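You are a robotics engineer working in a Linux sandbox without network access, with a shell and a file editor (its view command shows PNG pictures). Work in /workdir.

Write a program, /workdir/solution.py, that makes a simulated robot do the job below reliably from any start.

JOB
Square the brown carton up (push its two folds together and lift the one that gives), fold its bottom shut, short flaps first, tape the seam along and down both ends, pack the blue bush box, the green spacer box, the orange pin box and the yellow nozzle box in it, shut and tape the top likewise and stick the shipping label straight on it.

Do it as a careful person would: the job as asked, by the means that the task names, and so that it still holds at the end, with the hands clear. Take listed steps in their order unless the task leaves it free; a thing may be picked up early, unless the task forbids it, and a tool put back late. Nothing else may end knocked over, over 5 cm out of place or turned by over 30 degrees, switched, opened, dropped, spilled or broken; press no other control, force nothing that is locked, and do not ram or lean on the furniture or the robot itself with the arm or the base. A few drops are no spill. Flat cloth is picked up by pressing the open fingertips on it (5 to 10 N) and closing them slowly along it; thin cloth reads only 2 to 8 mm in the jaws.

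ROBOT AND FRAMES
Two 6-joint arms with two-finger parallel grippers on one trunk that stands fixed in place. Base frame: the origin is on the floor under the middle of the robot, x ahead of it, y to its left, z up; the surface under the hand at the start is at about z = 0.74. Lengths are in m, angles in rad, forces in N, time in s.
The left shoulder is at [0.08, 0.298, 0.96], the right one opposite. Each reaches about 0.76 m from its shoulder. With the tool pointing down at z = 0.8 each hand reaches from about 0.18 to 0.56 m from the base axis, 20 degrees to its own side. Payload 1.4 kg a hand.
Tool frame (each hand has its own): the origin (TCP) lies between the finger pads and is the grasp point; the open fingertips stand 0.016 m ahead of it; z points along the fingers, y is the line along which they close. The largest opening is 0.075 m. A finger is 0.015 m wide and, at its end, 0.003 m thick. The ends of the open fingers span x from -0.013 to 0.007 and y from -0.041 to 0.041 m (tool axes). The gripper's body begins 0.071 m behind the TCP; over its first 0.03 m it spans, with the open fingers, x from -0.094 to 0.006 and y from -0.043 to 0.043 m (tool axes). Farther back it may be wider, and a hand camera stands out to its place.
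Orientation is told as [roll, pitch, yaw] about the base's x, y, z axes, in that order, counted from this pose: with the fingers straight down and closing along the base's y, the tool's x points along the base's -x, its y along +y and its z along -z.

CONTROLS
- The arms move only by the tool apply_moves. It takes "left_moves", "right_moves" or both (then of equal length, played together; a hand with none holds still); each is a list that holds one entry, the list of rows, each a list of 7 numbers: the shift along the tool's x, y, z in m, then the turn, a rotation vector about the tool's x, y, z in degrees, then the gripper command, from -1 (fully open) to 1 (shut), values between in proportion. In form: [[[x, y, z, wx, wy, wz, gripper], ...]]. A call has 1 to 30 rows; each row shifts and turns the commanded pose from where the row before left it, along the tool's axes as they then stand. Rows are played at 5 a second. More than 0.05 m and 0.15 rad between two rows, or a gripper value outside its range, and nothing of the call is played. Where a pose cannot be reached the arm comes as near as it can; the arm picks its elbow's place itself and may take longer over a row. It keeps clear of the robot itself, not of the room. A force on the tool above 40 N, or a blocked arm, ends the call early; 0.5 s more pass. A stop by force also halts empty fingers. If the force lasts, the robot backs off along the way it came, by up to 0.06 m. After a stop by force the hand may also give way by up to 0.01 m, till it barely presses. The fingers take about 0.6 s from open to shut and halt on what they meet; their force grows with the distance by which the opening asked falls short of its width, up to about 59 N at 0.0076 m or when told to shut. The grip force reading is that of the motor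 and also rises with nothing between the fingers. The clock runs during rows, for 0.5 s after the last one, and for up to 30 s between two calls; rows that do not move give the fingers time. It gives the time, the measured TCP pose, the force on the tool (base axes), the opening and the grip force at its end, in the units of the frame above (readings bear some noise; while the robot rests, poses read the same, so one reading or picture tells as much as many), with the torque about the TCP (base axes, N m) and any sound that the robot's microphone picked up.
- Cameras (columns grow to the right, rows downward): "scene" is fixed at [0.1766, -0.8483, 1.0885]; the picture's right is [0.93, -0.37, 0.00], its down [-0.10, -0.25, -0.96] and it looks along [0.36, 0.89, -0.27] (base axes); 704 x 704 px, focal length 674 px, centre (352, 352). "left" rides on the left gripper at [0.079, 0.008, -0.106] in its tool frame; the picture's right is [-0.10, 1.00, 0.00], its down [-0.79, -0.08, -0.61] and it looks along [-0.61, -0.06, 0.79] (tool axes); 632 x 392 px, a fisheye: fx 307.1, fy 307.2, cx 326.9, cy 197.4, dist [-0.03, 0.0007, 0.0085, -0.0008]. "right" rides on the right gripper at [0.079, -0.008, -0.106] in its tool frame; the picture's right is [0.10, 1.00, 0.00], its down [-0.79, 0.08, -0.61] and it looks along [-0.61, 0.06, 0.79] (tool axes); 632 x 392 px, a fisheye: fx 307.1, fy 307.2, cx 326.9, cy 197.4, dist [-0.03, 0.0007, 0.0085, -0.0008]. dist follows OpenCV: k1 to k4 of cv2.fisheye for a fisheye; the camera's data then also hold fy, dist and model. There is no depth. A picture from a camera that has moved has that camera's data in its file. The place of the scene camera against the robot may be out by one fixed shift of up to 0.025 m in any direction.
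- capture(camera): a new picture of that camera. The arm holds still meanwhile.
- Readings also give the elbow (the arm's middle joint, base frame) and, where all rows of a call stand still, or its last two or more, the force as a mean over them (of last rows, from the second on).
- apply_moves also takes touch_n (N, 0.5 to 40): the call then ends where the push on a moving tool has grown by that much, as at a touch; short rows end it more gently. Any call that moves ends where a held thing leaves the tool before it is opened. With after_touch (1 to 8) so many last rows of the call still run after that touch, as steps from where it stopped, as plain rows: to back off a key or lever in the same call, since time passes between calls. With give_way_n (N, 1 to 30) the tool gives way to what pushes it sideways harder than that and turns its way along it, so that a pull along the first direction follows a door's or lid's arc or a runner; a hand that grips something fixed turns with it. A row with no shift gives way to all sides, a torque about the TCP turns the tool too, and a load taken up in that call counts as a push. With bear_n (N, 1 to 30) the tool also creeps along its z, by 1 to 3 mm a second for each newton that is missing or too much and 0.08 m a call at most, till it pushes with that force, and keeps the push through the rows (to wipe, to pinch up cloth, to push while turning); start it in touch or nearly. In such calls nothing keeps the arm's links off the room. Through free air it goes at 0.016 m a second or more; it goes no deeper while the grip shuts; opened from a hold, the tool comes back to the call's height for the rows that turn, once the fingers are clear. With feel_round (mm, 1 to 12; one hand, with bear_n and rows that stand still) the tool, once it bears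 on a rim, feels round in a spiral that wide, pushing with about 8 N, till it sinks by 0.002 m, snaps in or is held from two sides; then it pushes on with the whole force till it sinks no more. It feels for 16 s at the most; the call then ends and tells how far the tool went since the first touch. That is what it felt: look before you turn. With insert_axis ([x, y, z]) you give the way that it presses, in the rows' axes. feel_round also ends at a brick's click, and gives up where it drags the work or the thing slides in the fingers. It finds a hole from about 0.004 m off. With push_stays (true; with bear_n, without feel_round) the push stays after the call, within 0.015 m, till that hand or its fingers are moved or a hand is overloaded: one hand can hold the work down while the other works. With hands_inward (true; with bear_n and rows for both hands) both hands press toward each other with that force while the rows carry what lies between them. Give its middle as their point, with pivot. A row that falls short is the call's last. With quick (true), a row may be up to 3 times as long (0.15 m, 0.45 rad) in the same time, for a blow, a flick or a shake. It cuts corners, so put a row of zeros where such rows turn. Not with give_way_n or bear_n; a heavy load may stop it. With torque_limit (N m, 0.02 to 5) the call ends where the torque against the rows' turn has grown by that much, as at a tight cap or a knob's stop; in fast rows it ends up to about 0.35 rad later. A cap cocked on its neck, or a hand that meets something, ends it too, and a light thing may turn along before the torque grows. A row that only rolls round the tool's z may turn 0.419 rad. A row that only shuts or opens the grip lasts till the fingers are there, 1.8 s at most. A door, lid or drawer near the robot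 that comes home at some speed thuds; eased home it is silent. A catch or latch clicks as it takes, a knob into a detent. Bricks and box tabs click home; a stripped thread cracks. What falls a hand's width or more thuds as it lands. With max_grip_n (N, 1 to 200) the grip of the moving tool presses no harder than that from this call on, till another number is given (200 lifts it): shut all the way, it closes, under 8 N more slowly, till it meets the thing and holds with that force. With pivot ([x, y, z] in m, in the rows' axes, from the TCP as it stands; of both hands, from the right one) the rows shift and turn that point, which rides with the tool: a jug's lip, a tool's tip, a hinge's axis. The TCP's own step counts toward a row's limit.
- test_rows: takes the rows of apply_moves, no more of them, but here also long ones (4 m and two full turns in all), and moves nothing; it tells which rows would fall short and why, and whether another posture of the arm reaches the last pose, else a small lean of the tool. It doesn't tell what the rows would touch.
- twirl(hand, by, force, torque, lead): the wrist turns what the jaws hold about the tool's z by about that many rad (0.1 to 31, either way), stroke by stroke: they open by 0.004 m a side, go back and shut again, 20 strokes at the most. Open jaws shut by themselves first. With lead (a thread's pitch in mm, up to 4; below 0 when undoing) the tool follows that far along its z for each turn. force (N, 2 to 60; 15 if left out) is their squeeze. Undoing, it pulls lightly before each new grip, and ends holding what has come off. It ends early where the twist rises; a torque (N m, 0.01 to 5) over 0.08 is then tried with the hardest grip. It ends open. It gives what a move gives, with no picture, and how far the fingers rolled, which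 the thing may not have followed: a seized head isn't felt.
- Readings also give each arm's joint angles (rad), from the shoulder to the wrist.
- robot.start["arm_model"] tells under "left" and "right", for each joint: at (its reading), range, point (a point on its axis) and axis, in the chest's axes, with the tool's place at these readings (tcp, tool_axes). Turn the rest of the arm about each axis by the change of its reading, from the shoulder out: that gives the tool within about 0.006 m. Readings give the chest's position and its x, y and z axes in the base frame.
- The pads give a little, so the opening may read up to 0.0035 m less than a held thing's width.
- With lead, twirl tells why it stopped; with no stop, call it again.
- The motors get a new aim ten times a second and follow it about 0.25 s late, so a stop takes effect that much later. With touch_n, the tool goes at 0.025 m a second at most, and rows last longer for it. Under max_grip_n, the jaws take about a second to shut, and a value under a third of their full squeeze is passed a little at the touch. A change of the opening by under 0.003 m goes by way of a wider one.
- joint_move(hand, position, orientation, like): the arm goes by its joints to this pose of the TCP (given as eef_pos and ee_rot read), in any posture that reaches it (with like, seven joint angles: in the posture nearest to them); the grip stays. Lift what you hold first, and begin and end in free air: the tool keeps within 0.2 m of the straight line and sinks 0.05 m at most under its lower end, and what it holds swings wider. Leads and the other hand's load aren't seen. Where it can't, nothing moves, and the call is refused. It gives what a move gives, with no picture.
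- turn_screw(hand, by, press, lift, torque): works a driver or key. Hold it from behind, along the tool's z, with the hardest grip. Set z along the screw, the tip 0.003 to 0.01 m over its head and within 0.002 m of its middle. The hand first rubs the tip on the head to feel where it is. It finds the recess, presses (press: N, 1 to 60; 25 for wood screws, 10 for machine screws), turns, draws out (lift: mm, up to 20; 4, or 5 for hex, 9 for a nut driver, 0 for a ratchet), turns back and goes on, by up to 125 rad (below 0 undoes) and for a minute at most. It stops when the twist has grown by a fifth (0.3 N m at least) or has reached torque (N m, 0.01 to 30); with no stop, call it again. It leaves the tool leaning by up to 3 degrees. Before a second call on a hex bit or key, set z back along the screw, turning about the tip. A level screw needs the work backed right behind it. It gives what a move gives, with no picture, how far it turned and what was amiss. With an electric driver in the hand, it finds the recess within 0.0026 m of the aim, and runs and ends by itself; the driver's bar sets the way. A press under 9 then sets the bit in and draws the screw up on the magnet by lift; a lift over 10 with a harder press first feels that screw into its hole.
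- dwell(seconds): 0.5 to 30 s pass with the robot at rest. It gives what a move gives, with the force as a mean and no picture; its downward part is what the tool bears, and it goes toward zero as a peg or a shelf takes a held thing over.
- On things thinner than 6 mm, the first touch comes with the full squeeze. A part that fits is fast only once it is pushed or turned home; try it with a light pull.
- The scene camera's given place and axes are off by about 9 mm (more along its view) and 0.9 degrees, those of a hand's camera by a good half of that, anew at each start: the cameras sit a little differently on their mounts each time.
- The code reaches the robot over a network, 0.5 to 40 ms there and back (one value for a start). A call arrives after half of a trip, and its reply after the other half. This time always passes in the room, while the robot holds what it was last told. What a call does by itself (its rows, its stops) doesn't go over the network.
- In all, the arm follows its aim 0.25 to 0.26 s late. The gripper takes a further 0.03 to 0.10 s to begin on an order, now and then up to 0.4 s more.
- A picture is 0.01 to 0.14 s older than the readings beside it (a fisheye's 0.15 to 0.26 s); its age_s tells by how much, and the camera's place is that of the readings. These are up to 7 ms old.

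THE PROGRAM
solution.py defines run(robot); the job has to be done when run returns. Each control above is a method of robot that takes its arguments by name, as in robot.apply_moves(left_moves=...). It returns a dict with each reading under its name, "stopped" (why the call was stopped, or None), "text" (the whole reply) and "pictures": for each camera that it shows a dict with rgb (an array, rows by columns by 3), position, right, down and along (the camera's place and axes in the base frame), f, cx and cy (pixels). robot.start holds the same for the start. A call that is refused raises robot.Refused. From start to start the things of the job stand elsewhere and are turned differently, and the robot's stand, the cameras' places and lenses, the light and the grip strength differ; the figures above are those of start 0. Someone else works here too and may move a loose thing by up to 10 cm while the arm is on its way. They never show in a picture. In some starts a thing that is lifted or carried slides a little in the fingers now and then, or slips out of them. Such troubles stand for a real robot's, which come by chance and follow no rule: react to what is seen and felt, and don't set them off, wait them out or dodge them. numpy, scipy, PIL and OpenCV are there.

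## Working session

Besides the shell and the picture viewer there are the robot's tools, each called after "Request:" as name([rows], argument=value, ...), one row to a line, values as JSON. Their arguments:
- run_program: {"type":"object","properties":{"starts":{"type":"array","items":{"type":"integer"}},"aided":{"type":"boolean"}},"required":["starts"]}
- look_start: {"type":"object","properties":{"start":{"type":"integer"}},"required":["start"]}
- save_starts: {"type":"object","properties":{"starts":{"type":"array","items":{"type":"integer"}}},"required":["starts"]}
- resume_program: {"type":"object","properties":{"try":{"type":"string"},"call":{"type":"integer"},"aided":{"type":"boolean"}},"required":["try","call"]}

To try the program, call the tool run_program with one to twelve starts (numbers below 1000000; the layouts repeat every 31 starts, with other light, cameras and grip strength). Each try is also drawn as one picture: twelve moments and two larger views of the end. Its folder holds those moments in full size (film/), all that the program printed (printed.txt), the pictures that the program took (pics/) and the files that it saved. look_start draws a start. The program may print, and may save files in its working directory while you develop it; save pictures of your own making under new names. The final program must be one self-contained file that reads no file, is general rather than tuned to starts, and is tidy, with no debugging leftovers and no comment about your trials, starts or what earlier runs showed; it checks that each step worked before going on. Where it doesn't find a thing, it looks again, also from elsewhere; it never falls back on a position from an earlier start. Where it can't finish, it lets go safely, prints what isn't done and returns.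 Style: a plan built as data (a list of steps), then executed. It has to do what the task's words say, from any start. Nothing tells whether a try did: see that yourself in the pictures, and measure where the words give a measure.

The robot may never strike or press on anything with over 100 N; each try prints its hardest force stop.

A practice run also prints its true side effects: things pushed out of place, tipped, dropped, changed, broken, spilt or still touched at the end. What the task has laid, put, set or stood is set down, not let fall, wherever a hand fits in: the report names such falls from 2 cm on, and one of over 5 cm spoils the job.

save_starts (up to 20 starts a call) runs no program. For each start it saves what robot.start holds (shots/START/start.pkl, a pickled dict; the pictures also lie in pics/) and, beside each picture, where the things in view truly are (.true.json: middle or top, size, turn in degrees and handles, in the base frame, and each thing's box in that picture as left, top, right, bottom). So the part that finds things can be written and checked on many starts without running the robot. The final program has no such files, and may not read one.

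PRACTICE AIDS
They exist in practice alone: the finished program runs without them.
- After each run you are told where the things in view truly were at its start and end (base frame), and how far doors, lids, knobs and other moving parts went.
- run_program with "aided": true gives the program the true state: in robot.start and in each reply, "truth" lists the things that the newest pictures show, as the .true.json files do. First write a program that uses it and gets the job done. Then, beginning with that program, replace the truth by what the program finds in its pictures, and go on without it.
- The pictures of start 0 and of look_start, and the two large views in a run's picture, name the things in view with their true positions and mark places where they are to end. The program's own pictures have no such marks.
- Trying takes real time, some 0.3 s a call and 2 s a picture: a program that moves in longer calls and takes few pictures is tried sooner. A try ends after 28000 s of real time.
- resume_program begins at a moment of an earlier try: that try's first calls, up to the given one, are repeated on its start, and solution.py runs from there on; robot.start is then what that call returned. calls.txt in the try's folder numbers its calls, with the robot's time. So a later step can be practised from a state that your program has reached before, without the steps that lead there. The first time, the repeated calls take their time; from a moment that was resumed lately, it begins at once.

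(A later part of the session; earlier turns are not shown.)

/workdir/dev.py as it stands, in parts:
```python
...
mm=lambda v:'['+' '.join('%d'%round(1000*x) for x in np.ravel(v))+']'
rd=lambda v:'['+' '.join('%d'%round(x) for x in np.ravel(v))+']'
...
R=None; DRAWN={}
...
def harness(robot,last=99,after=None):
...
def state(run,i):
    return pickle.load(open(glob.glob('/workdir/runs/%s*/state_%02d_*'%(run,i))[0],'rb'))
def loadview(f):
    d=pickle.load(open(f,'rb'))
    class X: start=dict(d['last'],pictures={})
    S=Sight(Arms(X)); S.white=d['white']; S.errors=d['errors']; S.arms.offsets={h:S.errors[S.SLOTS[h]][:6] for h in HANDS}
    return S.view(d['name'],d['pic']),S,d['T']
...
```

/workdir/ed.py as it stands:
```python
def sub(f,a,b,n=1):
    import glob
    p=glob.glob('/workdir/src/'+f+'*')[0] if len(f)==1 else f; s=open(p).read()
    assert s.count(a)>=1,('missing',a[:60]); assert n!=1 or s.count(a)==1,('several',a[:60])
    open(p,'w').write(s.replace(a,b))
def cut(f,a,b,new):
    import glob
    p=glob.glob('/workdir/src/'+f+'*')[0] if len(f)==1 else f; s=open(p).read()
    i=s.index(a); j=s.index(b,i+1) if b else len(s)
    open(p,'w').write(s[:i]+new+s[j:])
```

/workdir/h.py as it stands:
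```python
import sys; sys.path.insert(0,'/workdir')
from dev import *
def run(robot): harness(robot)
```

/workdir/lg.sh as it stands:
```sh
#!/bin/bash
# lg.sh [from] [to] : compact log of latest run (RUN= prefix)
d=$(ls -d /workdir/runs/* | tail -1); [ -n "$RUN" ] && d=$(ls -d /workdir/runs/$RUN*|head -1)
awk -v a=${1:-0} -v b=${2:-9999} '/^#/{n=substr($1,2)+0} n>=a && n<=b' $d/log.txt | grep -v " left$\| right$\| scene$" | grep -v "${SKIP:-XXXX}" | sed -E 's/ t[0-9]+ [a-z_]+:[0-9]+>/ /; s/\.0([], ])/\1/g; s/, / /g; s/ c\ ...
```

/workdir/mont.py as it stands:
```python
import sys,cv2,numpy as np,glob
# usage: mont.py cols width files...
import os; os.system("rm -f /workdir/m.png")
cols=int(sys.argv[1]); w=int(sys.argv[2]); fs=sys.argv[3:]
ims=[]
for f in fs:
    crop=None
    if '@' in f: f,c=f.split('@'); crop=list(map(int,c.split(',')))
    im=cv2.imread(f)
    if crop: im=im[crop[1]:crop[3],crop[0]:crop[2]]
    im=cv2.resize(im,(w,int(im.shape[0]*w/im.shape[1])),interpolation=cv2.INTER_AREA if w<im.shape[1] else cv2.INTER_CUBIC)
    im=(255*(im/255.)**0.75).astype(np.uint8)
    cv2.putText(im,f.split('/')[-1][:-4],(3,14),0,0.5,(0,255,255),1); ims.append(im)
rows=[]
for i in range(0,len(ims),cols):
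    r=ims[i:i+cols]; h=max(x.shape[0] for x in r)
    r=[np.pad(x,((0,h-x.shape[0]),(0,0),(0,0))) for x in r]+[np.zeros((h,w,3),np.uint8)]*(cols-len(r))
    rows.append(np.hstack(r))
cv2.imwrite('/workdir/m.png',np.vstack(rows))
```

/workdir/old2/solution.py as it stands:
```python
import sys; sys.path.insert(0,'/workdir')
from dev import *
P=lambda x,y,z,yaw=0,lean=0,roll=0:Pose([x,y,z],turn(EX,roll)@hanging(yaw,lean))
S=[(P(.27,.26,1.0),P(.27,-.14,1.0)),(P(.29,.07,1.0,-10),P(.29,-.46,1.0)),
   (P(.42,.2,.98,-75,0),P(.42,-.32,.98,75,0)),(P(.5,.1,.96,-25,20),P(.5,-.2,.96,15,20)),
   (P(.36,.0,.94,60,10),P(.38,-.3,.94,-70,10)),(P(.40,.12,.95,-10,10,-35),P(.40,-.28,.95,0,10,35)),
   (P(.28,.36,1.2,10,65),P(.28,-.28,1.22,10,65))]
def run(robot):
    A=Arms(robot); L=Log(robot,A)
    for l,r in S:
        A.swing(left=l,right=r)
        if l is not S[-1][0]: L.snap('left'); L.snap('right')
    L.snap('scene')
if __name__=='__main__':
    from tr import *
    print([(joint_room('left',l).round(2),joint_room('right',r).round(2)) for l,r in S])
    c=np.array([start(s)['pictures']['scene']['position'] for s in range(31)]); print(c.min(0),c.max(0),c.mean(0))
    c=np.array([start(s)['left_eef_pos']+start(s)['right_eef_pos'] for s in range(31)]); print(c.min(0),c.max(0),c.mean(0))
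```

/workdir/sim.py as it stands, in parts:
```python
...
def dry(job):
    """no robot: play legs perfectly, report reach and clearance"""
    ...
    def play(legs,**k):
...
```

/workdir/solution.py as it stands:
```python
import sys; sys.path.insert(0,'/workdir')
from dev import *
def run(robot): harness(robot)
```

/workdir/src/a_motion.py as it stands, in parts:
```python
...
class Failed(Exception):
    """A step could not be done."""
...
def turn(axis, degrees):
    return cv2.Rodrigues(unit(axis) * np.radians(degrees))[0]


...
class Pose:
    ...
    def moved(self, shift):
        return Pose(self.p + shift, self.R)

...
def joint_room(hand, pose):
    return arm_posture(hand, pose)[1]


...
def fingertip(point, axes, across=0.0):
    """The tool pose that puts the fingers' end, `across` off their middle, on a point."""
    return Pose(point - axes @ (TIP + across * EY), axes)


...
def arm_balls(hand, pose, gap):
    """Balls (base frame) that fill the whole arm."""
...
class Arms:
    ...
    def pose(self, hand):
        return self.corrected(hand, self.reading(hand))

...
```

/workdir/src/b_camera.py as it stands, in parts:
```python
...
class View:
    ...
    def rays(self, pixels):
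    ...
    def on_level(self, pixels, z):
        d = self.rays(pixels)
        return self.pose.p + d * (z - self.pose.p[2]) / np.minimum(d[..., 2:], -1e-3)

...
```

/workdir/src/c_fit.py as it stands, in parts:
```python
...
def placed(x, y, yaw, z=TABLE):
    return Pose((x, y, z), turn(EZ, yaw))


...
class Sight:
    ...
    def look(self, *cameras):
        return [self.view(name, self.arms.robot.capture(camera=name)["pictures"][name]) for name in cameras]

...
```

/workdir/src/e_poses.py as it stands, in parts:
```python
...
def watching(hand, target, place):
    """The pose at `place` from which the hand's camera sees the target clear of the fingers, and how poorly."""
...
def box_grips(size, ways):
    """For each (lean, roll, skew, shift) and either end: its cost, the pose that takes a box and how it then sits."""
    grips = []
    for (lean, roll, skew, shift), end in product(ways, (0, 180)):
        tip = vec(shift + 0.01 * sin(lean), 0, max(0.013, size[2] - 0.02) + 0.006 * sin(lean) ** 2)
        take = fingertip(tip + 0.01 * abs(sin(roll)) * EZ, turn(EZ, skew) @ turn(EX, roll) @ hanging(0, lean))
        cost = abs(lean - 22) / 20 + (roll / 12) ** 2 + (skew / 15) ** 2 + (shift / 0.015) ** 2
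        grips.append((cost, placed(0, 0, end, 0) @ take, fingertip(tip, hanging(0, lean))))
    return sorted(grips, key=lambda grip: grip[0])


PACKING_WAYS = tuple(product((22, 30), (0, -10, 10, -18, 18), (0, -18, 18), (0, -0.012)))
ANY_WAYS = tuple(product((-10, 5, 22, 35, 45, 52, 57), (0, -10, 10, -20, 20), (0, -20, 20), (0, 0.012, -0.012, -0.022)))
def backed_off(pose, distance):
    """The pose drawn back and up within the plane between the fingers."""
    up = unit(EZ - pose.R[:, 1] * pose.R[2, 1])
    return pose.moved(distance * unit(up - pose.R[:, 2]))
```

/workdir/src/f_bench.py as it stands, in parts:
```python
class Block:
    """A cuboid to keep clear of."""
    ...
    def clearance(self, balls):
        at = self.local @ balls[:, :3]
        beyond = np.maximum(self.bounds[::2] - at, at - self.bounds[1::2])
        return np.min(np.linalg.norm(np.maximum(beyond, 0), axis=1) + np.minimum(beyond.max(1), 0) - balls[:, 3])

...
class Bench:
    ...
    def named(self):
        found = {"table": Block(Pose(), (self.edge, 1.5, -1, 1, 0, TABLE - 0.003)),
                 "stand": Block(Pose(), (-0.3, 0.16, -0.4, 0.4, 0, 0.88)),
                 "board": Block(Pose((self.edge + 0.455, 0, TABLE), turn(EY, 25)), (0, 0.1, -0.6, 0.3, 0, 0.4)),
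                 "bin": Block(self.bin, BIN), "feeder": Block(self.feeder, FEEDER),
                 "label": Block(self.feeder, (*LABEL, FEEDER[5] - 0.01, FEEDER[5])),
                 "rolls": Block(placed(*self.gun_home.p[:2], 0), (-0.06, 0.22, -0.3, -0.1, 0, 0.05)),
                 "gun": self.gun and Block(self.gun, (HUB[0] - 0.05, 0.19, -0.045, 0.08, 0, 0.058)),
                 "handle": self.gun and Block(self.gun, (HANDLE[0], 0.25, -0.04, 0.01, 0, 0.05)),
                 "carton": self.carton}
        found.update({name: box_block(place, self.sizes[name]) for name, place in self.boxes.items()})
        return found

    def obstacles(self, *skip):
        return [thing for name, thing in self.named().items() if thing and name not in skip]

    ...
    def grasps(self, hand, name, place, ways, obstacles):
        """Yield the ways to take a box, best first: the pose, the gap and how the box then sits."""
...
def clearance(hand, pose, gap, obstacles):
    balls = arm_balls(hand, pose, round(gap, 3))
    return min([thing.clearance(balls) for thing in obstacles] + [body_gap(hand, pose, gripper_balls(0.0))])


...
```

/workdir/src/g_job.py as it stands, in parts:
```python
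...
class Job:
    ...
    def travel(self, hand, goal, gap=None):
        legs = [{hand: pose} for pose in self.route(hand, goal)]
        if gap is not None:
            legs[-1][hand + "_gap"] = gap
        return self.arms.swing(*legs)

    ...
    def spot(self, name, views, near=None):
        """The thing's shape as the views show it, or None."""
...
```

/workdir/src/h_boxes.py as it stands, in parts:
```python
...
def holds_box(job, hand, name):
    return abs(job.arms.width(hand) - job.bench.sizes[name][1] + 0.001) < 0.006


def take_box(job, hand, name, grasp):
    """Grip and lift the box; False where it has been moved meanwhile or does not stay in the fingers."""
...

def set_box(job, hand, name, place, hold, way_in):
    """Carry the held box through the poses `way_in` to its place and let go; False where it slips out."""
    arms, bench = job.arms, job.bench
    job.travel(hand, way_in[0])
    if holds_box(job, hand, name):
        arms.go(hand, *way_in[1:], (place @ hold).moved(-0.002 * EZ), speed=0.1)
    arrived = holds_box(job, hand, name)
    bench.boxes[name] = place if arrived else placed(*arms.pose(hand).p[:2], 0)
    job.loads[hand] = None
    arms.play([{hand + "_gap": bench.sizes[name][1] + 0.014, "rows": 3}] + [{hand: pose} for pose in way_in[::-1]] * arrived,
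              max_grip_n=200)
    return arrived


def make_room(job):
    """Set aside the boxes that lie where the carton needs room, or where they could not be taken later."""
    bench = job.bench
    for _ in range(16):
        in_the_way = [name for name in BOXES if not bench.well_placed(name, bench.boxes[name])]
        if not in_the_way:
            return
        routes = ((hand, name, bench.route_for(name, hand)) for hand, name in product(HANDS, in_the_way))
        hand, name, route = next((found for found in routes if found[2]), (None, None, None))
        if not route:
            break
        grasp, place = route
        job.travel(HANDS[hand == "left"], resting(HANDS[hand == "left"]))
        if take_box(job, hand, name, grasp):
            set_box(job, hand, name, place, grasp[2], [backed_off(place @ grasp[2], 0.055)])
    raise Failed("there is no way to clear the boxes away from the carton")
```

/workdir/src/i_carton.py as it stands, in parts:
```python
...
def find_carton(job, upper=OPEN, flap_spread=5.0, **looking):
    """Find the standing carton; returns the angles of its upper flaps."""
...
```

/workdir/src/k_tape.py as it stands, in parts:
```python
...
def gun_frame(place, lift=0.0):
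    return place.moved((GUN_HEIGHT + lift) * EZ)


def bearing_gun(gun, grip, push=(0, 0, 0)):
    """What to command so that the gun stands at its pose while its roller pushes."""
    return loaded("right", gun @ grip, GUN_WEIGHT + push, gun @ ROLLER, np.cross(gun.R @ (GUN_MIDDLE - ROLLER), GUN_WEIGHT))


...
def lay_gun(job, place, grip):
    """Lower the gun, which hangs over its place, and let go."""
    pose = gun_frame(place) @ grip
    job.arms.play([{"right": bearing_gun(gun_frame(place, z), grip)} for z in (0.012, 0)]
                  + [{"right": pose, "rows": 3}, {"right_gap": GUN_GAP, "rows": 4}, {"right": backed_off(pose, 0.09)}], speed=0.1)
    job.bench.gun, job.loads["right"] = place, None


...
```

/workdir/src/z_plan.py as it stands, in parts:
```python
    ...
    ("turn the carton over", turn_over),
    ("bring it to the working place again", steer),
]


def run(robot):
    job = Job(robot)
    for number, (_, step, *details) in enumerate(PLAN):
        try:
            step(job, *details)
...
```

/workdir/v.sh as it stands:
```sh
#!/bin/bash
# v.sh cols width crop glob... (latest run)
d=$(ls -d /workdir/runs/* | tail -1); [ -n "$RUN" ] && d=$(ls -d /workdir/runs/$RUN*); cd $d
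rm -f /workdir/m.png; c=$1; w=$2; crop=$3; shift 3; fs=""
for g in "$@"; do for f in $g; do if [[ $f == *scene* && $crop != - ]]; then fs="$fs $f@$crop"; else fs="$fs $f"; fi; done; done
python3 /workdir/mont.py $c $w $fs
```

```bash
cd /workdir; W=190 ./lg.sh; ./v.sh 6 320 50,100,650,560 'film/*scene*' || ls $(ls -d runs/*|tail -1)/film
```

```text
== 7 turn the carton over
#261 :75 |l [446 7 878] F[-2 1 3] w49.9 in[408 -124 921] y-28 bbf=90 btf=2 fbf=90 lbf=99 rbf=90 rw=92
#262 :75 |r [346 -247 958] F[1 -1 0] w74.9 in[408 -124 921] y-28 bbf=90 btf=2 fbf=90 lbf=99 rbf=90 rw=92
#263 :75 |r [355 -234 850] F[0 0 2] w49.9 in[408 -124 921] y-28 bbf=90 btf=2 fbf=90 lbf=99 rbf=90 rw=92right hand out of reach approached as far as the arm can: row 17 (row 17: joint 4 at it
   fit card [404 -122] [-27 -0 90 87 90 87 -2 1 -1 3] a0.77 n366
#267 :180 |l [459 -23 890] F[-2 9 0] w49.9 |r [386 -213 874] F[-4 -7 0] w49.9 c[397 -201 869] t93 bbf=90 fbf=90 lbf=97 rbf=90 rw=92
#268 :180 |l [468 4 875] F[6 -1 -2] w49.9 |r [377 -242 865] F[0 1 0] w49.9 c[398 -201 863] t92 bbf=90 fbf=90 lbf=97 rbf=90 rw=92
#269 :75 |l [428 20 869] F[-2 0 3] w49.9 c[398 -201 863] t92 bbf=90 fbf=90 lbf=97 rbf=90 rw=92
#270 :75 |r [349 -231 862] F[0 -2 3] w49.9 c[398 -201 863] t92 bbf=90 fbf=90 lbf=97 rbf=90 rw=92
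   fit card [430 -123] [-20 -0 90 90 90 90 0 2 0 1] a0.83 n556
#274 :180 |l [437 -28 846] F[0 9 3] w50.1 |r [352 -211 831] F[-5 -8 1] w49.9 c[361 -199 798] t92 bbf=90 fbf=90 rw=92
#275 :180 |l [448 -2 832] F[-4 -1 2] w49.9 |r [339 -240 818] F[0 2 1] w49.9 bbf=90 fbf=90 rw=92
#276 :75 |l [426 66 983] F[-5 2 -2] w49.9 bbf=90 fbf=90 rw=92
#277 :75 |l [434 65 990] F[-4 2 -2] w49.9 bbf=90 fbf=90 rw=92
#278 :75 |r [239 -159 1001] F[-1 0 -1] w49.9 bbf=90 fbf=90 rw=92
#279 :75 |r [247 -84 990] F[1 2 1] w49.9 bbf=90 fbf=90 rw=92
   fit card [397 -124] [-24 1 0 3 -0 -1 90 90 90 89] a0.87 n544
#283 t460 :3 fbf=90 lbf=95 rw=92
== 8 bring it to the working place again
#284 t462 :3 fbf=90 lbf=95 rw=92
00_262s.png
01_280s.png
02_299s.png
03_316s.png
04_334s.png
05_351s.png
06_393s.png
07_411s.png
08_431s.png
09_455s.png
10_459s.png
11_462s.png[ WARN:0@0.015] global loadsave.cpp:275 findDecoder imread_('film/*scene*'): can't open/read file: check file path/integrity
Traceback (most recent call last):
  File "/workdir/mont.py", line 10, in <module>
    if crop: im=im[crop[1]:crop[3],crop[0]:crop[2]]
                ~~^^^^^^^^^^^^^^^^^^^^^^^^^^^^^^^^^
TypeError: 'NoneType' object is not subscriptable
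```

```bash
cd /workdir/runs/062*; ls | grep -v "^[ov][0-9]"; grep -n -i "stop\|force" calls.txt | head -5 | cut -c1-250; sed -n '240,258p' calls.txt | cut -c1-150; cd /workdir; RUN=061 W=110 ./lg.sh 246 258
```

```text
calls.txt
film
film.png
log.txt
pics
printed.txt
solution.py
state_08_283_460.5.pk
state_09_284_461.5.pk
240 350.4 s apply_moves
241 351.4 s apply_moves
242 352.5 s apply_moves
243 353.7 s apply_moves
244 354.9 s apply_moves
245 356.0 s apply_moves
246 357.1 s apply_moves
247 358.6 s apply_moves
248 361.2 s apply_moves
249 363.5 s apply_moves
250 366.0 s apply_moves
251 373.2 s apply_moves
252 379.5 s apply_moves
253 381.8 s apply_moves
254 384.0 s apply_moves
255 390.8 s apply_moves
256 392.9 s apply_moves
257 392.9 s capture
258 392.9 s capture
#246 :8 |r [169 18 1011] F[-4 -1 -2] w21.8 in[405 -123 921] y-27 bbf=90 btf=2 fbf=90 lbf=99 rbf=90 rw=92
#247 :8 |r [152 27 1026] F[0 1 -4] w21.8 in[405 -123 921] y-27 bbf=90 btf=2 fbf=90 lbf=99 rbf=90 rw=92
#248 :8 |r [211 -1 1113] F[0 1 -6] w21.8 in[405 -123 921] y-27 bbf=90 btf=2 fbf=90 lbf=99 rbf=90 rw=92
#249 :8 |r [227 -14 1211] F[-1 -1 -6] w21.8 in[405 -123 921] y-27 bbf=90 btf=2 fbf=90 lbf=99 rbf=90 rw=92heard
#250 :8 |l [431 46 983] F[3 -3 1] in[405 -124 921] y-27 bbf=90 fbf=90 lbf=99 rbf=90 rw=92
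#251 :75 |r [429 -174 1138] F[0 1 -2] w21.8 in[405 -124 921] y-27 bbf=90 fbf=90 lbf=99 rbf=90 rw=92
#252 :75 |r [374 -522 793] F[-2 1 -4] w21.8 in[405 -124 921] y-27 bbf=90 fbf=90 lbf=99 rbf=90
#253 :87 |r [363 -527 830] F[1 1 -1] w49.8 in[405 -124 921] y-27 bbf=90 fbf=90 lbf=99 rbf=90
#254 :75 |l [270 6 1012] F[1 -1 -1] w74.9 in[405 -124 921] y-27 bbf=90 fbf=90 lbf=99 rbf=90
#255 :75 |r [462 -396 939] F[-3 3 -1] w74.9 in[405 -124 921] y-27 bbf=90 fbf=90 lbf=99 rbf=90 rw=92
#256 :75 |r [516 -351 981] F[4 -4 1] w74.9 in[405 -124 921] y-27 bbf=90 fbf=90 lbf=99 rbf=90 rw=92
```

```bash
cd /workdir/runs; paste 061*/calls.txt 062*/calls.txt | awk '$1==$5 && $1>180{d=$6-$2; if ((d-p)>0.25||(d-p)<-0.25) print; p=d}'; cd ..; python3 - <<'E'
from dev import *
j=state('061',7)[0]; print([j.arms.last[h+'_eef_pos'] for h in HANDS])
E
RUN=062 ./v.sh 3 500 - 'film/0[5678]*'
```

```text
253 383.3 s apply_moves	253 381.8 s apply_moves
[[0.2696, 0.0059, 1.0117], [0.5157, -0.3512, 0.9805]]
```

```bash
cd /workdir; cat > /tmp/e.py <<'E'
from ed import *
cut('k','    pose = gun_frame(place) @ grip\n    job.arms.play','    job.bench.gun, job.loads["right"] = place','''    arms, pose = job.arms, gun_frame(place) @ grip
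    arms.go("right", bearing_gun(gun_frame(place, 0.015), grip), speed=0.1)
    arms.go("right", bearing_gun(gun_frame(place), grip), pose, touch_n=12)
    arms.play([{"right_gap": GUN_GAP, "rows": 4}, {"right": backed_off(pose, 0.09)}], speed=0.1)
''')
cut('h','def set_box','def make_room','''def set_box(job, hand, name, place, hold, way_in):
    """Carry the held box through the poses `way_in` to its place and let go; False where it slips out."""
    arms, bench = job.arms, job.bench
    moves = (partial(job.travel, hand, way_in[0]),
             partial(arms.go, hand, *way_in[1:], (place @ hold).moved(0.014 * EZ), speed=0.1),
             partial(arms.go, hand, (place @ hold).moved(-0.004 * EZ), touch_n=10))
    for move in moves:
        if holds_box(job, hand, name):
            move()
    arrived = holds_box(job, hand, name)
    bench.boxes[name] = place if arrived else placed(*arms.pose(hand).p[:2], 0)
    job.loads[hand] = None
    arms.play([{hand + "_gap": bench.sizes[name][1] + 0.014, "rows": 3}] + [{hand: pose} for pose in way_in[::-1]] * arrived,
              speed=0.12, max_grip_n=200)
    return arrived


''')
open('src/l_pack.py','w').write('''

FLOOR = TABLE + 0.008
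STACKS = {"blue": (-0.033, None), "green": (0.033, None), "orange": (-0.033, "blue"), "yellow": (0.033, "green")}


def slot(bench, name, hold):
    """Where the box goes: the boxes stand in two stacks in the far half, so the near flap can be creased inward."""
    y, below = STACKS[name]
    along = 0.028 + 0.058 * hold.R[0, 2] - (hold @ TIP)[0]
    return placed(*(bench.standing @ vec(along, y, 0))[:2], bench.standing.yaw, FLOOR + (bench.sizes[below][2] if below else 0))


def pack(job, name):
    bench = job.bench

    def above(hold):
        place = slot(bench, name, hold)
        return placed(*place.p[:2], place.yaw, bench.standing.p[2] + FLAP + 0.03) @ hold

    for _ in range(8):
        grasp = next(bench.grasps("left", name, bench.boxes[name], PACKING_WAYS, bench.obstacles(name)), None)
        if not grasp:
            make_room(job)
        elif take_box(job, "left", name, grasp):
            hold = grasp[2]
            job.travel("left", above(hold))
            find_carton(job, free=("right",))
            if set_box(job, "left", name, slot(bench, name, hold), hold, [above(hold)]):
                place = bench.boxes.pop(name)
                shape = job.spot(name, job.sight.look("left"), place)
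                return
    raise Failed(f"the {name} box cannot be packed")
''')
sub('z','''again", steer),
''','''again", steer),
    ("pack the blue bush box", pack, "blue"),
    ("pack the green spacer box", pack, "green"),
    ("pack the orange pin box", pack, "orange"),
    ("pack the yellow nozzle box", pack, "yellow"),
    ("fold the top shut", fold_flaps),
    ("tape the top", tape_seam),
''')
E
PYTHONPATH=. python3 /tmp/e.py; cat > s4.py <<'E'
from sim import *
job=dry(state('062',9)[0]); B=job.bench
print(job.arms.aim('right').p)
def walls(C): return [Block(C,b) for b in ((-.124,-.12,-.09,.09,-.1,.088),(.12,.124,-.09,.09,-.1,.088),(-.12,.12,-.089,-.085,-.1,.09),(-.12,.12,.085,.089,-.1,.09))]
for w in ((.397,-.124,-24),(.39,-.12,-28),(.42,-.1,-28),(.47,-.05,-28)):
  B.standing=placed(*w,.84)
  for n in BOXES:
    for c,t,hold in box_grips(BOXES[n],((22,0,0,0),(30,0,0,0)))[::2]:
        P=[(slot(B,n,hold)@hold).moved(z*EZ) for z in np.linspace(0,.956-slot(B,n,hold).p[2],9)]
        print(n[0],rd([100*joint_room('left',p) for p in P[::4]]),mm([min(x.clearance(arm_balls('left',p,.06)) for p in P) for x in walls(B.standing)]),end=' ')
    if n in('green','yellow'): print()
E
python3 s4.py
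```

```text
[ 0.248 -0.087  0.992]
b [-34 -70 -138] [19 9 -2 64] b [5 -28 -93] [15 16 -2 64] g [14 -20 -87] [19 9 64 -2] g [53 21 -43] [15 16 64 -2] 
o [-42 -77 -134] [19 9 -2 64] o [-2 -35 -89] [15 16 -2 64] y [6 -30 -89] [19 9 64 -2] y [46 12 -44] [15 16 64 -2] 
b [-19 -55 -123] [19 9 -2 64] b [21 -12 -78] [15 16 -2 64] g [22 -12 -79] [19 9 64 -2] g [62 30 -34] [15 16 64 -2] 
o [-27 -62 -119] [19 9 -2 64] o [14 -19 -74] [15 16 -2 64] y [14 -22 -80] [19 9 64 -2] y [55 21 -35] [15 16 64 -2] 
b [-22 -58 -126] [19 9 -2 64] b [19 -14 -79] [15 16 -2 64] g [13 -21 -87] [19 9 64 -2] g [54 23 -41] [15 16 64 -2] 
o [-30 -65 -122] [19 9 -2 64] o [12 -21 -75] [15 16 -2 64] y [5 -31 -89] [19 9 64 -2] y [47 13 -43] [15 16 64 -2] 
b [-17 -53 -120] [19 9 -2 64] b [25 -7 -72] [15 16 -2 64] g [6 -28 -95] [19 9 64 -2] g [48 16 -47] [15 16 64 -2] 
o [-25 -60 -116] [19 9 -2 64] o [18 -14 -69] [15 16 -2 64] y [-3 -38 -97] [19 9 64 -2] y [40 7 -49] [15 16 64 -2] 
```

```bash
cd /workdir; cat > /tmp/e.py <<'E'
from ed import *
sub('e','abs(lean - 22) / 20','abs(lean - 30) / 20')
sub('e','product((22, 30), (0, -10, 10, -18, 18), (0, -18, 18), (0, -0.012))','product((22, 32, 40, 47), (0, -10, 10, -18, 18), (0, -18, 18), (0, 0.012))')
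cut('h','def set_box','    for move in moves','''def set_box(job, hand, name, place, way):
    """Carry the held box through the given poses to its place and let go; False where it slips out."""
    arms, bench = job.arms, job.bench
    moves = (partial(job.travel, hand, way[0]),
             partial(arms.go, hand, *way[1:-1], way[-1].moved(0.016 * EZ), speed=0.1),
             partial(arms.go, hand, way[-1].moved(-0.004 * EZ), touch_n=10))
''')
sub('h','way_in[::-1]','way[-2::-1]')
sub('h','place, grasp[2], [backed_off(place @ grasp[2], 0.055)])','place, [backed_off(place @ grasp[2], d) for d in (0.055, 0)])')
open('src/l_pack.py','w').write('''

FLOOR = TABLE + 0.008
# Side and box underneath: two stacks in the far half leave room to crease the near flap inward.
STACKS = {"blue": (-1, None), "green": (1, None), "orange": (-1, "blue"), "yellow": (1, "green")}


def way_into_carton(bench, name, hold):
    """The box's place in the carton and the hand's way down to it, leaning over as far as its reach demands."""
    side, below = STACKS[name]
    carton, tip = bench.standing, hold @ TIP
    place = placed(*(carton @ vec(0.066, 0.035 * side, 0))[:2], carton.yaw, FLOOR + (bench.sizes[below][2] if below else 0))
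    way = []
    for lift in np.linspace(carton.p[2] + FLAP + 0.04 - place.p[2], 0, 6):
        poses = [place @ fingertip(tip + lift * EZ, turn(EX, 5 * side) @ turn(EY, -more) @ hold.R) for more in range(0, 40, 2)]
        way.append(max(poses, key=lambda pose: min(joint_room("left", pose), 0.1)))
    return place, way


def pack(job, name):
    bench = job.bench
    job.travel("right", watching("right", bench.standing.p, bench.standing @ vec(0, -0.2, 0.18))[0], OPENING)
    for _ in range(8):
        grasp = next(bench.grasps("left", name, bench.boxes[name], PACKING_WAYS, bench.obstacles(name)), None)
        if not grasp:
            make_room(job)
        elif take_box(job, "left", name, grasp):
            job.travel("left", way_into_carton(bench, name, grasp[2])[1][0])
            find_carton(job, free=("right",))
            if set_box(job, "left", name, *way_into_carton(bench, name, grasp[2])):
                place = bench.boxes.pop(name)
                shape = job.spot(name, job.sight.look("left"), place)
                return
    raise Failed(f"the {name} box cannot be packed")
''')
cut('/workdir/s4.py','        P=[',"    if n in",'''        P=way_into_carton(B,n,hold)[1]
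        print(n[0],rd([np.degrees(np.arccos(-p.R[2,2])) for p in P[::5]]),mm([min(x.clearance(arm_balls('left',p,.06)) for p in P) for x in walls(B.standing)]),end=' ')
''')
E
PYTHONPATH=. python3 /tmp/e.py; python3 s4.py | head -4; cat > solution.py <<'E'
import sys; sys.path.insert(0,'/workdir')
from dev import *
def run(robot): harness(robot,last=12)
E
```

```text
[ 0.248 -0.087  0.992]
b [48 32] [22 6 1 62] b [48 32] [20 7 1 62] g [44 30] [27 2 55 1] g [44 28] [25 0 54 1] 
o [48 34] [21 9 0 62] o [48 34] [19 11 0 62] y [44 30] [25 2 61 1] y [44 30] [24 3 61 1] 
b [46 30] [24 2 1 61] b [46 30] [23 3 1 61] g [42 30] [27 2 59 1] g [42 28] [28 0 58 1] 
```

Request:
resume_program(try="062_start1", call=284, aided=true)

```text
start 1: the program ran to its end; ended at 583 s after 70 calls; force stops 0; side effects: none; picture: runs/063_start1/film.png
truly, at the start (base frame, m): brown carton middle [0.4, -0.095, 0.742], turned -90.0 degrees; blue bush box middle [0.31, 0.274, 0.759], turned 6.0 degrees; brown carton inside top [0.355, -0.095, 0.828], turned -90.0 degrees; green spacer box middle [0.295, 0.195, 0.757], turned -87.0 degrees; orange pin box middle [0.35, 0.132, 0.755], turned 84.0 degrees; yellow nozzle box middle [0.468, 0.174, 0.758], turned -122.0 degrees; shipping label middle [0.57, 0.155, 0.815], turned -90.0 degrees; brown carton left bottom flap middle [0.31, -0.06, 0.749], turned to 0.0 degrees (shut 90.0, open 0.0); brown carton front bottom flap middle [0.306, -0.095, 0.742], turned to 0.0 degrees (shut 90.0, open 0.0); brown carton left wall middle [0.4, -0.06, 0.749], turned to 2.0 degrees (shut 90.0, open 0.0); brown carton back bottom flap middle [0.306, -0.265, 0.752], turned to 0.0 degrees (shut 90.0, open 0.0); brown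 carton back wall middle [0.4, -0.265, 0.752], turned to 178.0 degrees (shut 90.0, open 0.0); brown carton left top flap middle [0.49, -0.06, 0.749], turned to 0.0 degrees (shut 90.0, open 0.0); brown carton front top flap middle [0.494, -0.095, 0.742], turned to 0.0 degrees (shut 90.0, open 0.0); brown carton right bottom flap middle [0.31, -0.3, 0.745], turned to -0.0 degrees (shut 90.0, open 0.0); notes bin middle [0.47, 0.365, 0.802], turned -90.0 degrees
truly, at the end (base frame, m): brown carton middle [0.36, -0.195, 0.792], turned 156.0 degrees; blue bush box middle [0.447, -0.173, 0.766], turned -114.0 degrees; green spacer box middle [0.477, -0.11, 0.764], turned -114.0 degrees; orange pin box middle [0.443, -0.167, 0.8], turned 65.0 degrees; yellow nozzle box middle [0.472, -0.111, 0.799], turned -116.0 degrees; shipping label middle [0.57, 0.155, 0.815], turned -90.0 degrees; brown carton left top flap middle [0.509, -0.166, 0.882], turned to 0.0 degrees (shut 90.0, open 0.0); brown carton back top flap middle [0.436, -0.038, 0.886], turned to -1.5 degrees (shut 90.0, open 0.0); brown carton front top flap middle [0.361, -0.195, 0.886], turned to 1.1 degrees (shut 90.0, open 0.0); brown carton left wall middle [0.509, -0.166, 0.792], turned to 91.7 degrees (shut 90.0, open 0.0); brown carton back wall middle [0.435, -0.039, 0.792], turned to 88.3 degrees (shut 90.0, open 0.0); brown carton right top flap middle [0.287, -0.068, 0.882], turned to 0.1 degrees (shut 90.0, open 0.0); brown carton left bottom flap middle [0.47, -0.148, 0.745], turned to 89.7 degrees (shut 90.0, open 0.0); brown carton back bottom flap middle [0.418, -0.078, 0.742], turned to 90.0 degrees (shut 90.0, open 0.0); brown carton front bottom flap middle [0.378, -0.156, 0.742], turned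 to 90.0 degrees (shut 90.0, open 0.0); brown carton right wall middle [0.287, -0.068, 0.792], turned to 91.7 degrees (shut 90.0, open 0.0)
truly, parts that move: brown carton left bottom flap turns from 90 (shut) to 0 (open) degrees: 0 at the start, 0 to 98.7 on the way, 89.7 at the end; brown carton front bottom flap turns from 90 (shut) to 0 (open) degrees: 0 at the start, 0 to 90.2 on the way, 90 at the end; brown carton left wall turns from 90 (shut) to 0 (open) degrees: 2 at the start, 2 to 91.7 on the way, 91.7 at the end; brown carton back bottom flap turns from 90 (shut) to 0 (open) degrees: 0 at the start, 0 to 90.3 on the way, 90 at the end; brown carton back wall turns from 90 (shut) to 0 (open) degrees: 178 at the start, 88.3 to 178 on the way, 88.3 at the end; brown carton left top flap turns from 90 (shut) to 0 (open) degrees: 0 at the start, 0 to 0 on the way, 0 at the end; brown carton front top flap turns from 90 (shut) to 0 (open) degrees: 0 at the start, 0 to 1.6 on the way, 1.1 at the end; brown carton right bottom flap turns from 90 (shut) to 0 (open) degrees: -0 at the start, -0 to 90 on the way, 89.8 at the end
from 062_start1/state_09_284_461.5.pk 0.0009
  NOTE #298 t492 pack:30>set_box:49 stopped in row 1 (left hand): the force on the tool changed by as much as was asked; the commanded pose now lies on the row's line
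ok 9 pack #301 t496 c[360 -199 792] t90 bbf=90 fbf=90 lbf=90 rw=92
  NOTE #305 t506 pack:27>take_box:29 left hand out of reach, approached as far as the arm can: row 4 (row 4: the arm would meet the robot's body; short by 0.011 m and 
ok 10 pack #322 t532 c[360 -195 792] t90 bbf=90 fbf=90 lbf=90 rw=92
  NOTE #335 t552 pack:30>set_box:49 stopped in row 1 (left hand): the force on the tool changed by as much as was asked; the commanded pose now lies on the row's line
ok 11 pack #338 t557 c[360 -195 792] t90 bbf=90 fbf=90 lbf=90 rw=92
  NOTE #351 t578 pack:30>set_box:49 stopped in row 1 (left hand): the force on the tool changed by as much as was asked; the commanded pose now lies on the row's line
ok 12 pack #354 t583 c[360 -195 792] t90 bbf=90 fbf=90 lbf=90 rw=92
```

```bash
cd /workdir; SKIP=":75" W=100 ./lg.sh; ./v.sh 4 470 - 'o*left.png'
```

```text
== 9 pack the blue bush box
   fit blue [312 276] [103] a0.96 n114
#289 :29 |l [304 270 774] F[0 0 2] w65 fbf=90 rw=92
#290 :30 |l [306 270 773] F[-1 1 5] w53.1 fbf=90 rw=92
#291 :32 |l [299 265 812] F[0 1 -4] w52.2 fbf=90 rw=92
   fit card [397 -120] [-24 1 1 -2 0 0 90 90 90 90] a0.83 n515
#297 :49 |l [442 -176 801] F[-6 6 4] w49.8 bbf=90 fbf=90 lbf=90 rw=92
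#298 :49 |l [444 -178 799] F[-3 3 0] w49.8 bbf=90 fbf=90 lbf=90 rw=92stopped in row 1 (left hand): t
#299 :53 |l [437 -178 993] F[2 -3 1] w63.8 bbf=90 fbf=90 lbf=90 rw=92
   fit blue [444 -179] [-24] a0.00 n0
   fit blue [549 -61] [84] a0.00 n0
#301 t496 :3 bbf=90 fbf=90 lbf=90 rw=92
== 10 pack the green spacer box
   fit green [263 440] [-1] a0.51 n105
   fit green [263 440] [-1] a0.51 n105
#305 :29 |l [256 437 783] F[0 1 1] w70.7 fbf=90 rw=92left hand out of reach approached as far as the
#306 :34 |l [240 438 834] F[0 0 -3] w70.7 fbf=90 rw=92
   fit green [263 440] [-0] a0.63 n105
   fit green [263 440] [-0] a0.63 n105
#309 :29 |l [259 439 770] F[-2 0 2] w70.7 fbf=90 rw=92
#310 :30 |l [258 438 769] F[-1 1 0] w45 fbf=90 rw=92
#311 :32 |l [247 437 806] F[1 0 -3] w45 fbf=90 rw=92
   fit card [397 -122] [-24 1 1 -0 1 -0 90 90 90 90] a0.88 n513
#318 :49 |l [468 -114 796] F[-5 6 0] w45 in[395 -119 748] y157 bbf=90 fbf=90 lbf=90 rw=92
#319 :49 |l [470 -117 782] F[0 1 3] w45 in[395 -119 748] y157 bbf=90 fbf=90 lbf=90 rw=92
#320 :53 |l [468 -113 998] F[4 -4 1] w58.9 in[396 -116 748] y156 bbf=90 fbf=90 lbf=90 rw=92
   fit green [471 -116] [-24] a0.00 n0
   fit green [675 79] [85] a0.04 n23
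#322 t532 :3 bbf=90 fbf=90 lbf=90 rw=92
== 11 pack the orange pin box
   fit orange [356 128] [175] a0.95 n95
#326 :29 |l [347 127 771] F[-1 1 1] w65.9 fbf=90 rbf=90 rw=92
#327 :30 |l [348 128 771] F[1 0 0] w39.8 fbf=90 rbf=90 rw=92
#328 :32 |l [338 131 808] F[0 0 -4] w39.8 fbf=90 rbf=90 rw=92
   fit card [398 -119] [-24 1 1 -0 1 -2 90 90 90 90] a0.89 n517
#334 :49 |l [443 -173 835] F[-6 6 -2] w39.8 bbf=90 fbf=90 lbf=90 rw=92
#335 :49 |l [441 -170 824] F[-4 4 0] w39.8 bbf=90 fbf=90 lbf=90 rw=92stopped in row 1 (left hand): t
#336 :53 |l [440 -177 990] F[3 -2 0] w53.9 bbf=90 fbf=90 lbf=90 rw=92
   fit orange [444 -178] [-24] a0.00 n0
   fit orange [376 -391] [172] a0.14 n31
#338 t557 :3 bbf=90 fbf=90 lbf=90 rw=92
== 12 pack the yellow nozzle box
   fit yellow [474 169] [149] a0.95 n96
#342 :29 |l [470 168 772] F[-3 1 2] w70.9 bbf=90 fbf=90 rbf=90 rw=92
#343 :30 |l [470 168 772] F[0 0 0] w44.8 bbf=90 fbf=90 rbf=90 rw=92
#344 :32 |l [461 172 809] F[3 -1 -4] w44.8 bbf=90 fbf=90 rbf=90 rw=92
   fit card [398 -118] [-24 1 1 -0 1 -3 90 90 90 90] a0.89 n514
#350 :49 |l [471 -115 829] F[3 -5 -1] w44.8 in[396 -116 748] y156 bbf=90 fbf=90 lbf=90 rw=92
#351 :49 |l [473 -118 819] F[2 -3 1] w44.8 in[396 -116 748] y156 bbf=90 fbf=90 lbf=90 rw=92stopped i
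#352 :53 |l [469 -114 992] F[-2 4 -1] w58.9 in[396 -116 748] y156 bbf=90 fbf=90 lbf=90
   fit yellow [473 -113] [-24] a0.00 n0
   fit yellow [671 61] [87] a0.07 n37
#354 t583 :3 bbf=90 fbf=90 lbf=90 rw=92
```

View /workdir/m.png

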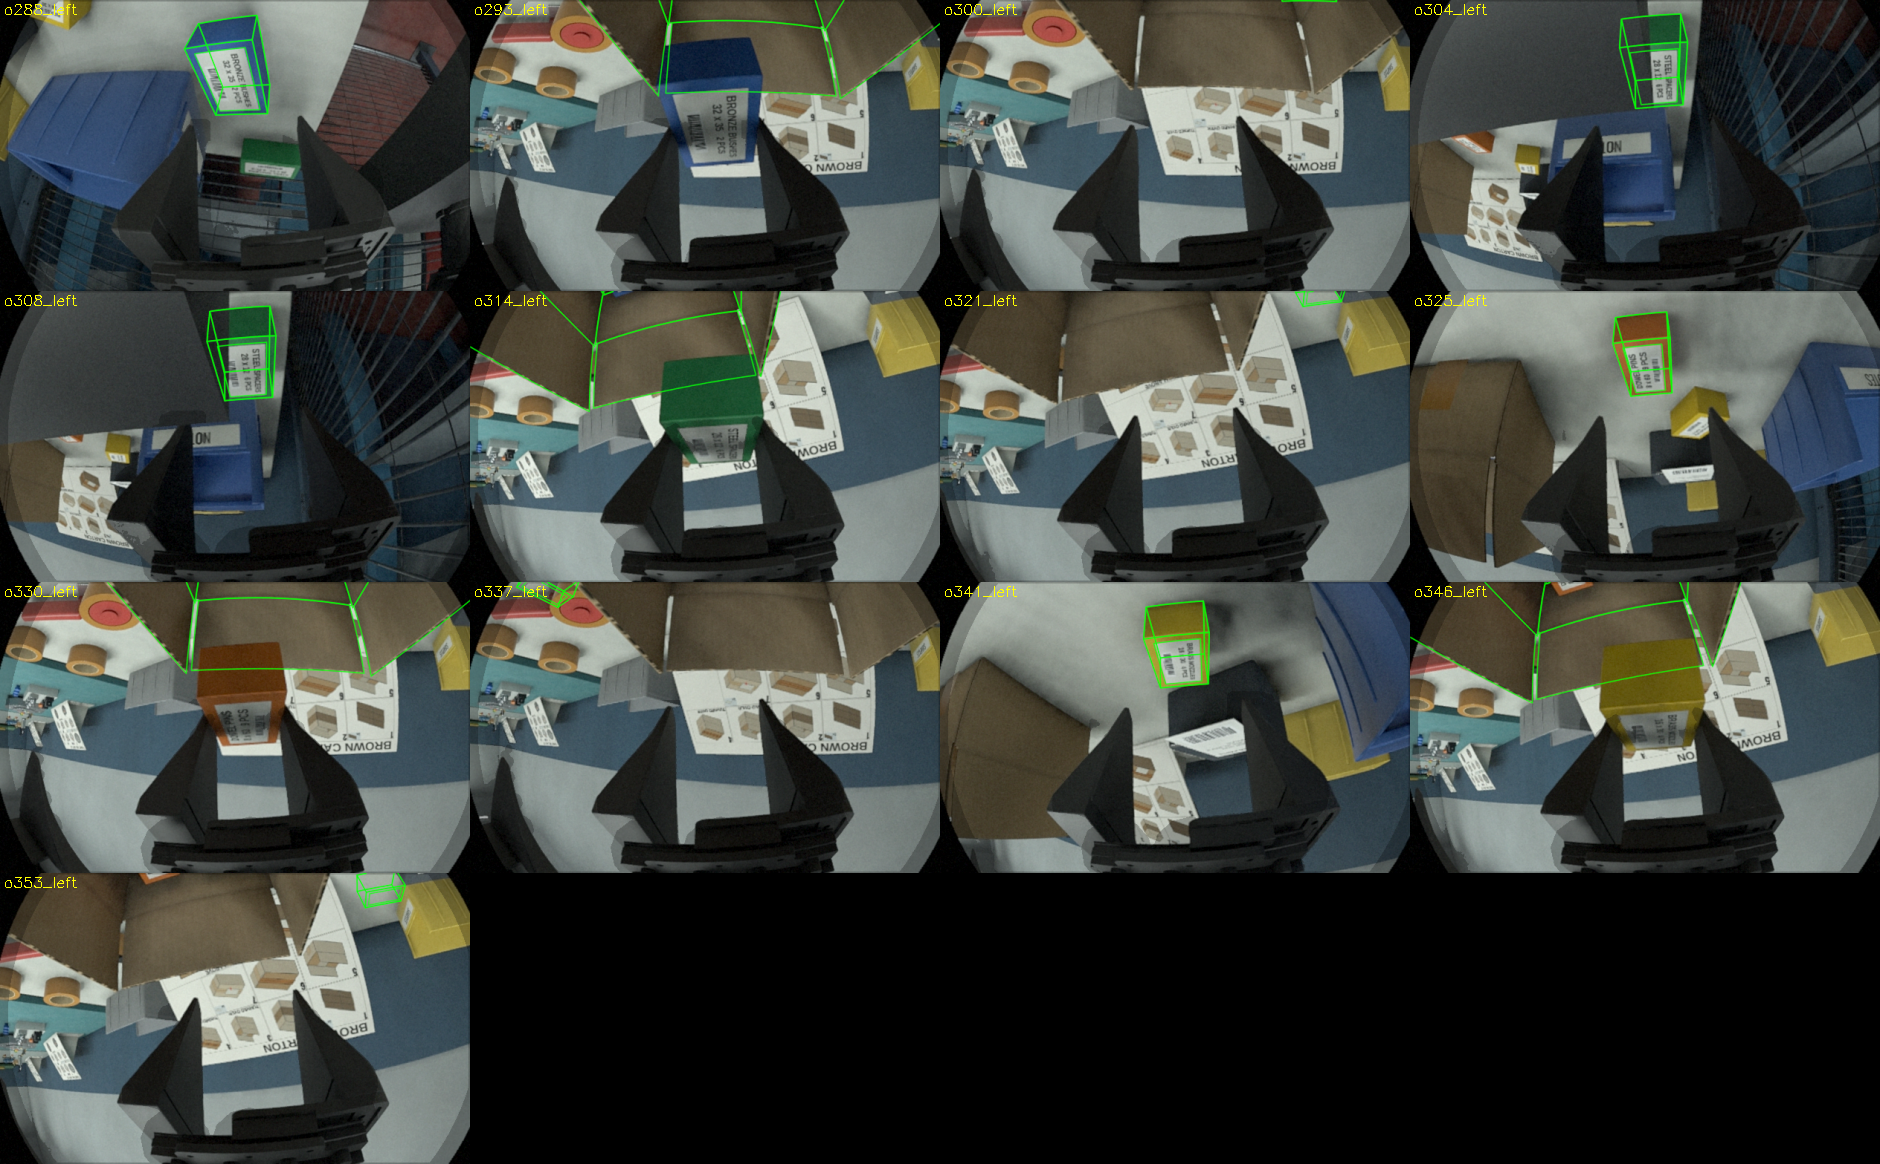

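```bash
cd /workdir; python3 - <<'E'
from dev import *
s=632/470
for c,pts in ((304,[(235,117),(243,1),(1,137)]),(308,[(229,129),(201,1),(1,150)])):
    v,S,T=loadview('runs/063_start1/v%d.pkl'%c); print(v.pose.p)
    for z in (.88,.87,.86): print(z,mm(v.on_level(np.array(pts)*s,z)))
    print(v.rays(np.array(pts)*s))
E
grep -n "robot's body" runs/063*/printed.txt | head -2;  RUN=063 W=250 ./lg.sh 302 309; python3 mont.py 2 700 runs/063*/film/02*.png runs/063*/film/03*.png
```

```text
[0.119 0.443 0.888]
0.88 [133 441 880 124 443 880 129 415 880]
0.87 [150 440 870 130 443 870 143 380 870]
0.86 [168 438 860 136 443 860 156 345 860]
[[ 0.867 -0.077 -0.492]
 [ 0.518  0.008 -0.855]
 [ 0.349 -0.901 -0.258]]
[0.118 0.447 0.883]
0.88 [125 446 880 120 446 880 124 431 880]
0.87 [146 443 870 126 444 870 143 384 870]
0.86 [166 440 860 132 442 860 162 338 860]
[[ 0.895 -0.12  -0.431]
 [ 0.503 -0.179 -0.845]
 [ 0.365 -0.911 -0.195]]
4:  NOTE #305 t506 pack:27>take_box:29 left hand out of reach, approached as far as the arm can: row 4 (row 4: the arm would meet the robot's body; short by 0.011 m and 
#302 :75 |r [318 -304 1019] F[1 -1 1] w74.9 bbf=90 fbf=90 lbf=90 rw=92
#303 :75 |l [240 435 837] F[0 1 2] w70.7 bbf=90 fbf=90 lbf=90 rw=92
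   fit green [263 440] [-1] a0.51 n105
   fit green [263 440] [-1] a0.51 n105
#305 :29 |l [256 437 783] F[0 1 1] w70.7 fbf=90 rw=92left hand out of reach approached as far as the arm can: row 4 (row 4: the arm would meet the robot's body; short by 0.011 m and 
#306 :34 |l [240 438 834] F[0 0 -3] w70.7 fbf=90 rw=92
#307 :75 |l [240 438 835] F[2 0 -2] w70.7 fbf=90 rw=92
   fit green [263 440] [-0] a0.63 n105
   fit green [263 440] [-0] a0.63 n105
#309 :29 |l [259 439 770] F[-2 0 2] w70.7 fbf=90 rw=92
```

View /workdir/m.png

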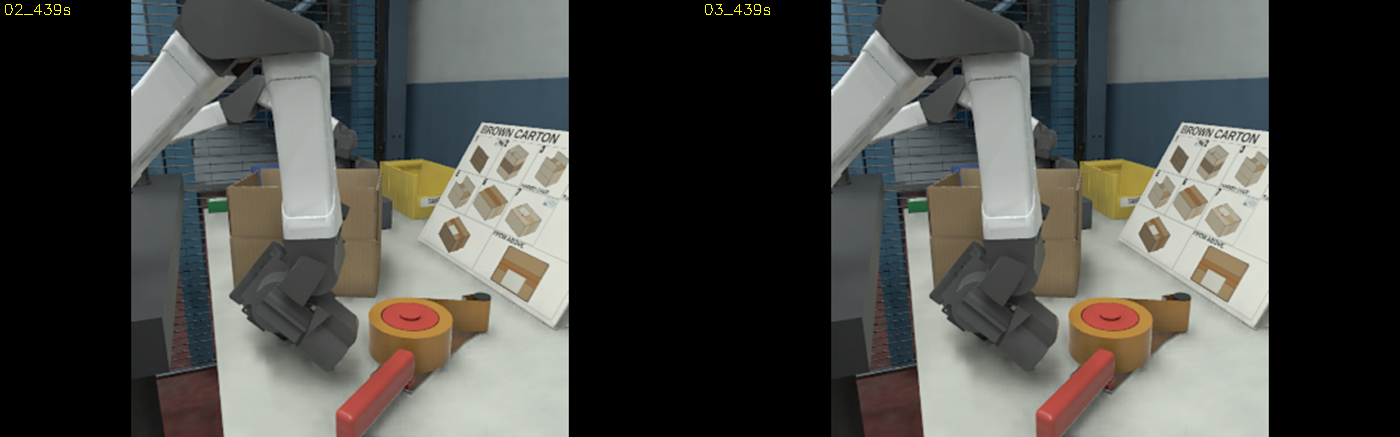

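```bash
cd /workdir; cat > /tmp/e.py <<'E'
from ed import *
sub('f','(-0.3, 0.16, -0.4, 0.4, 0, 0.88)','(-0.3, 0.165, -0.445, 0.445, 0, 0.868)')
E
PYTHONPATH=. python3 /tmp/e.py; cp h.py solution.py
```

```text
(no output)
```

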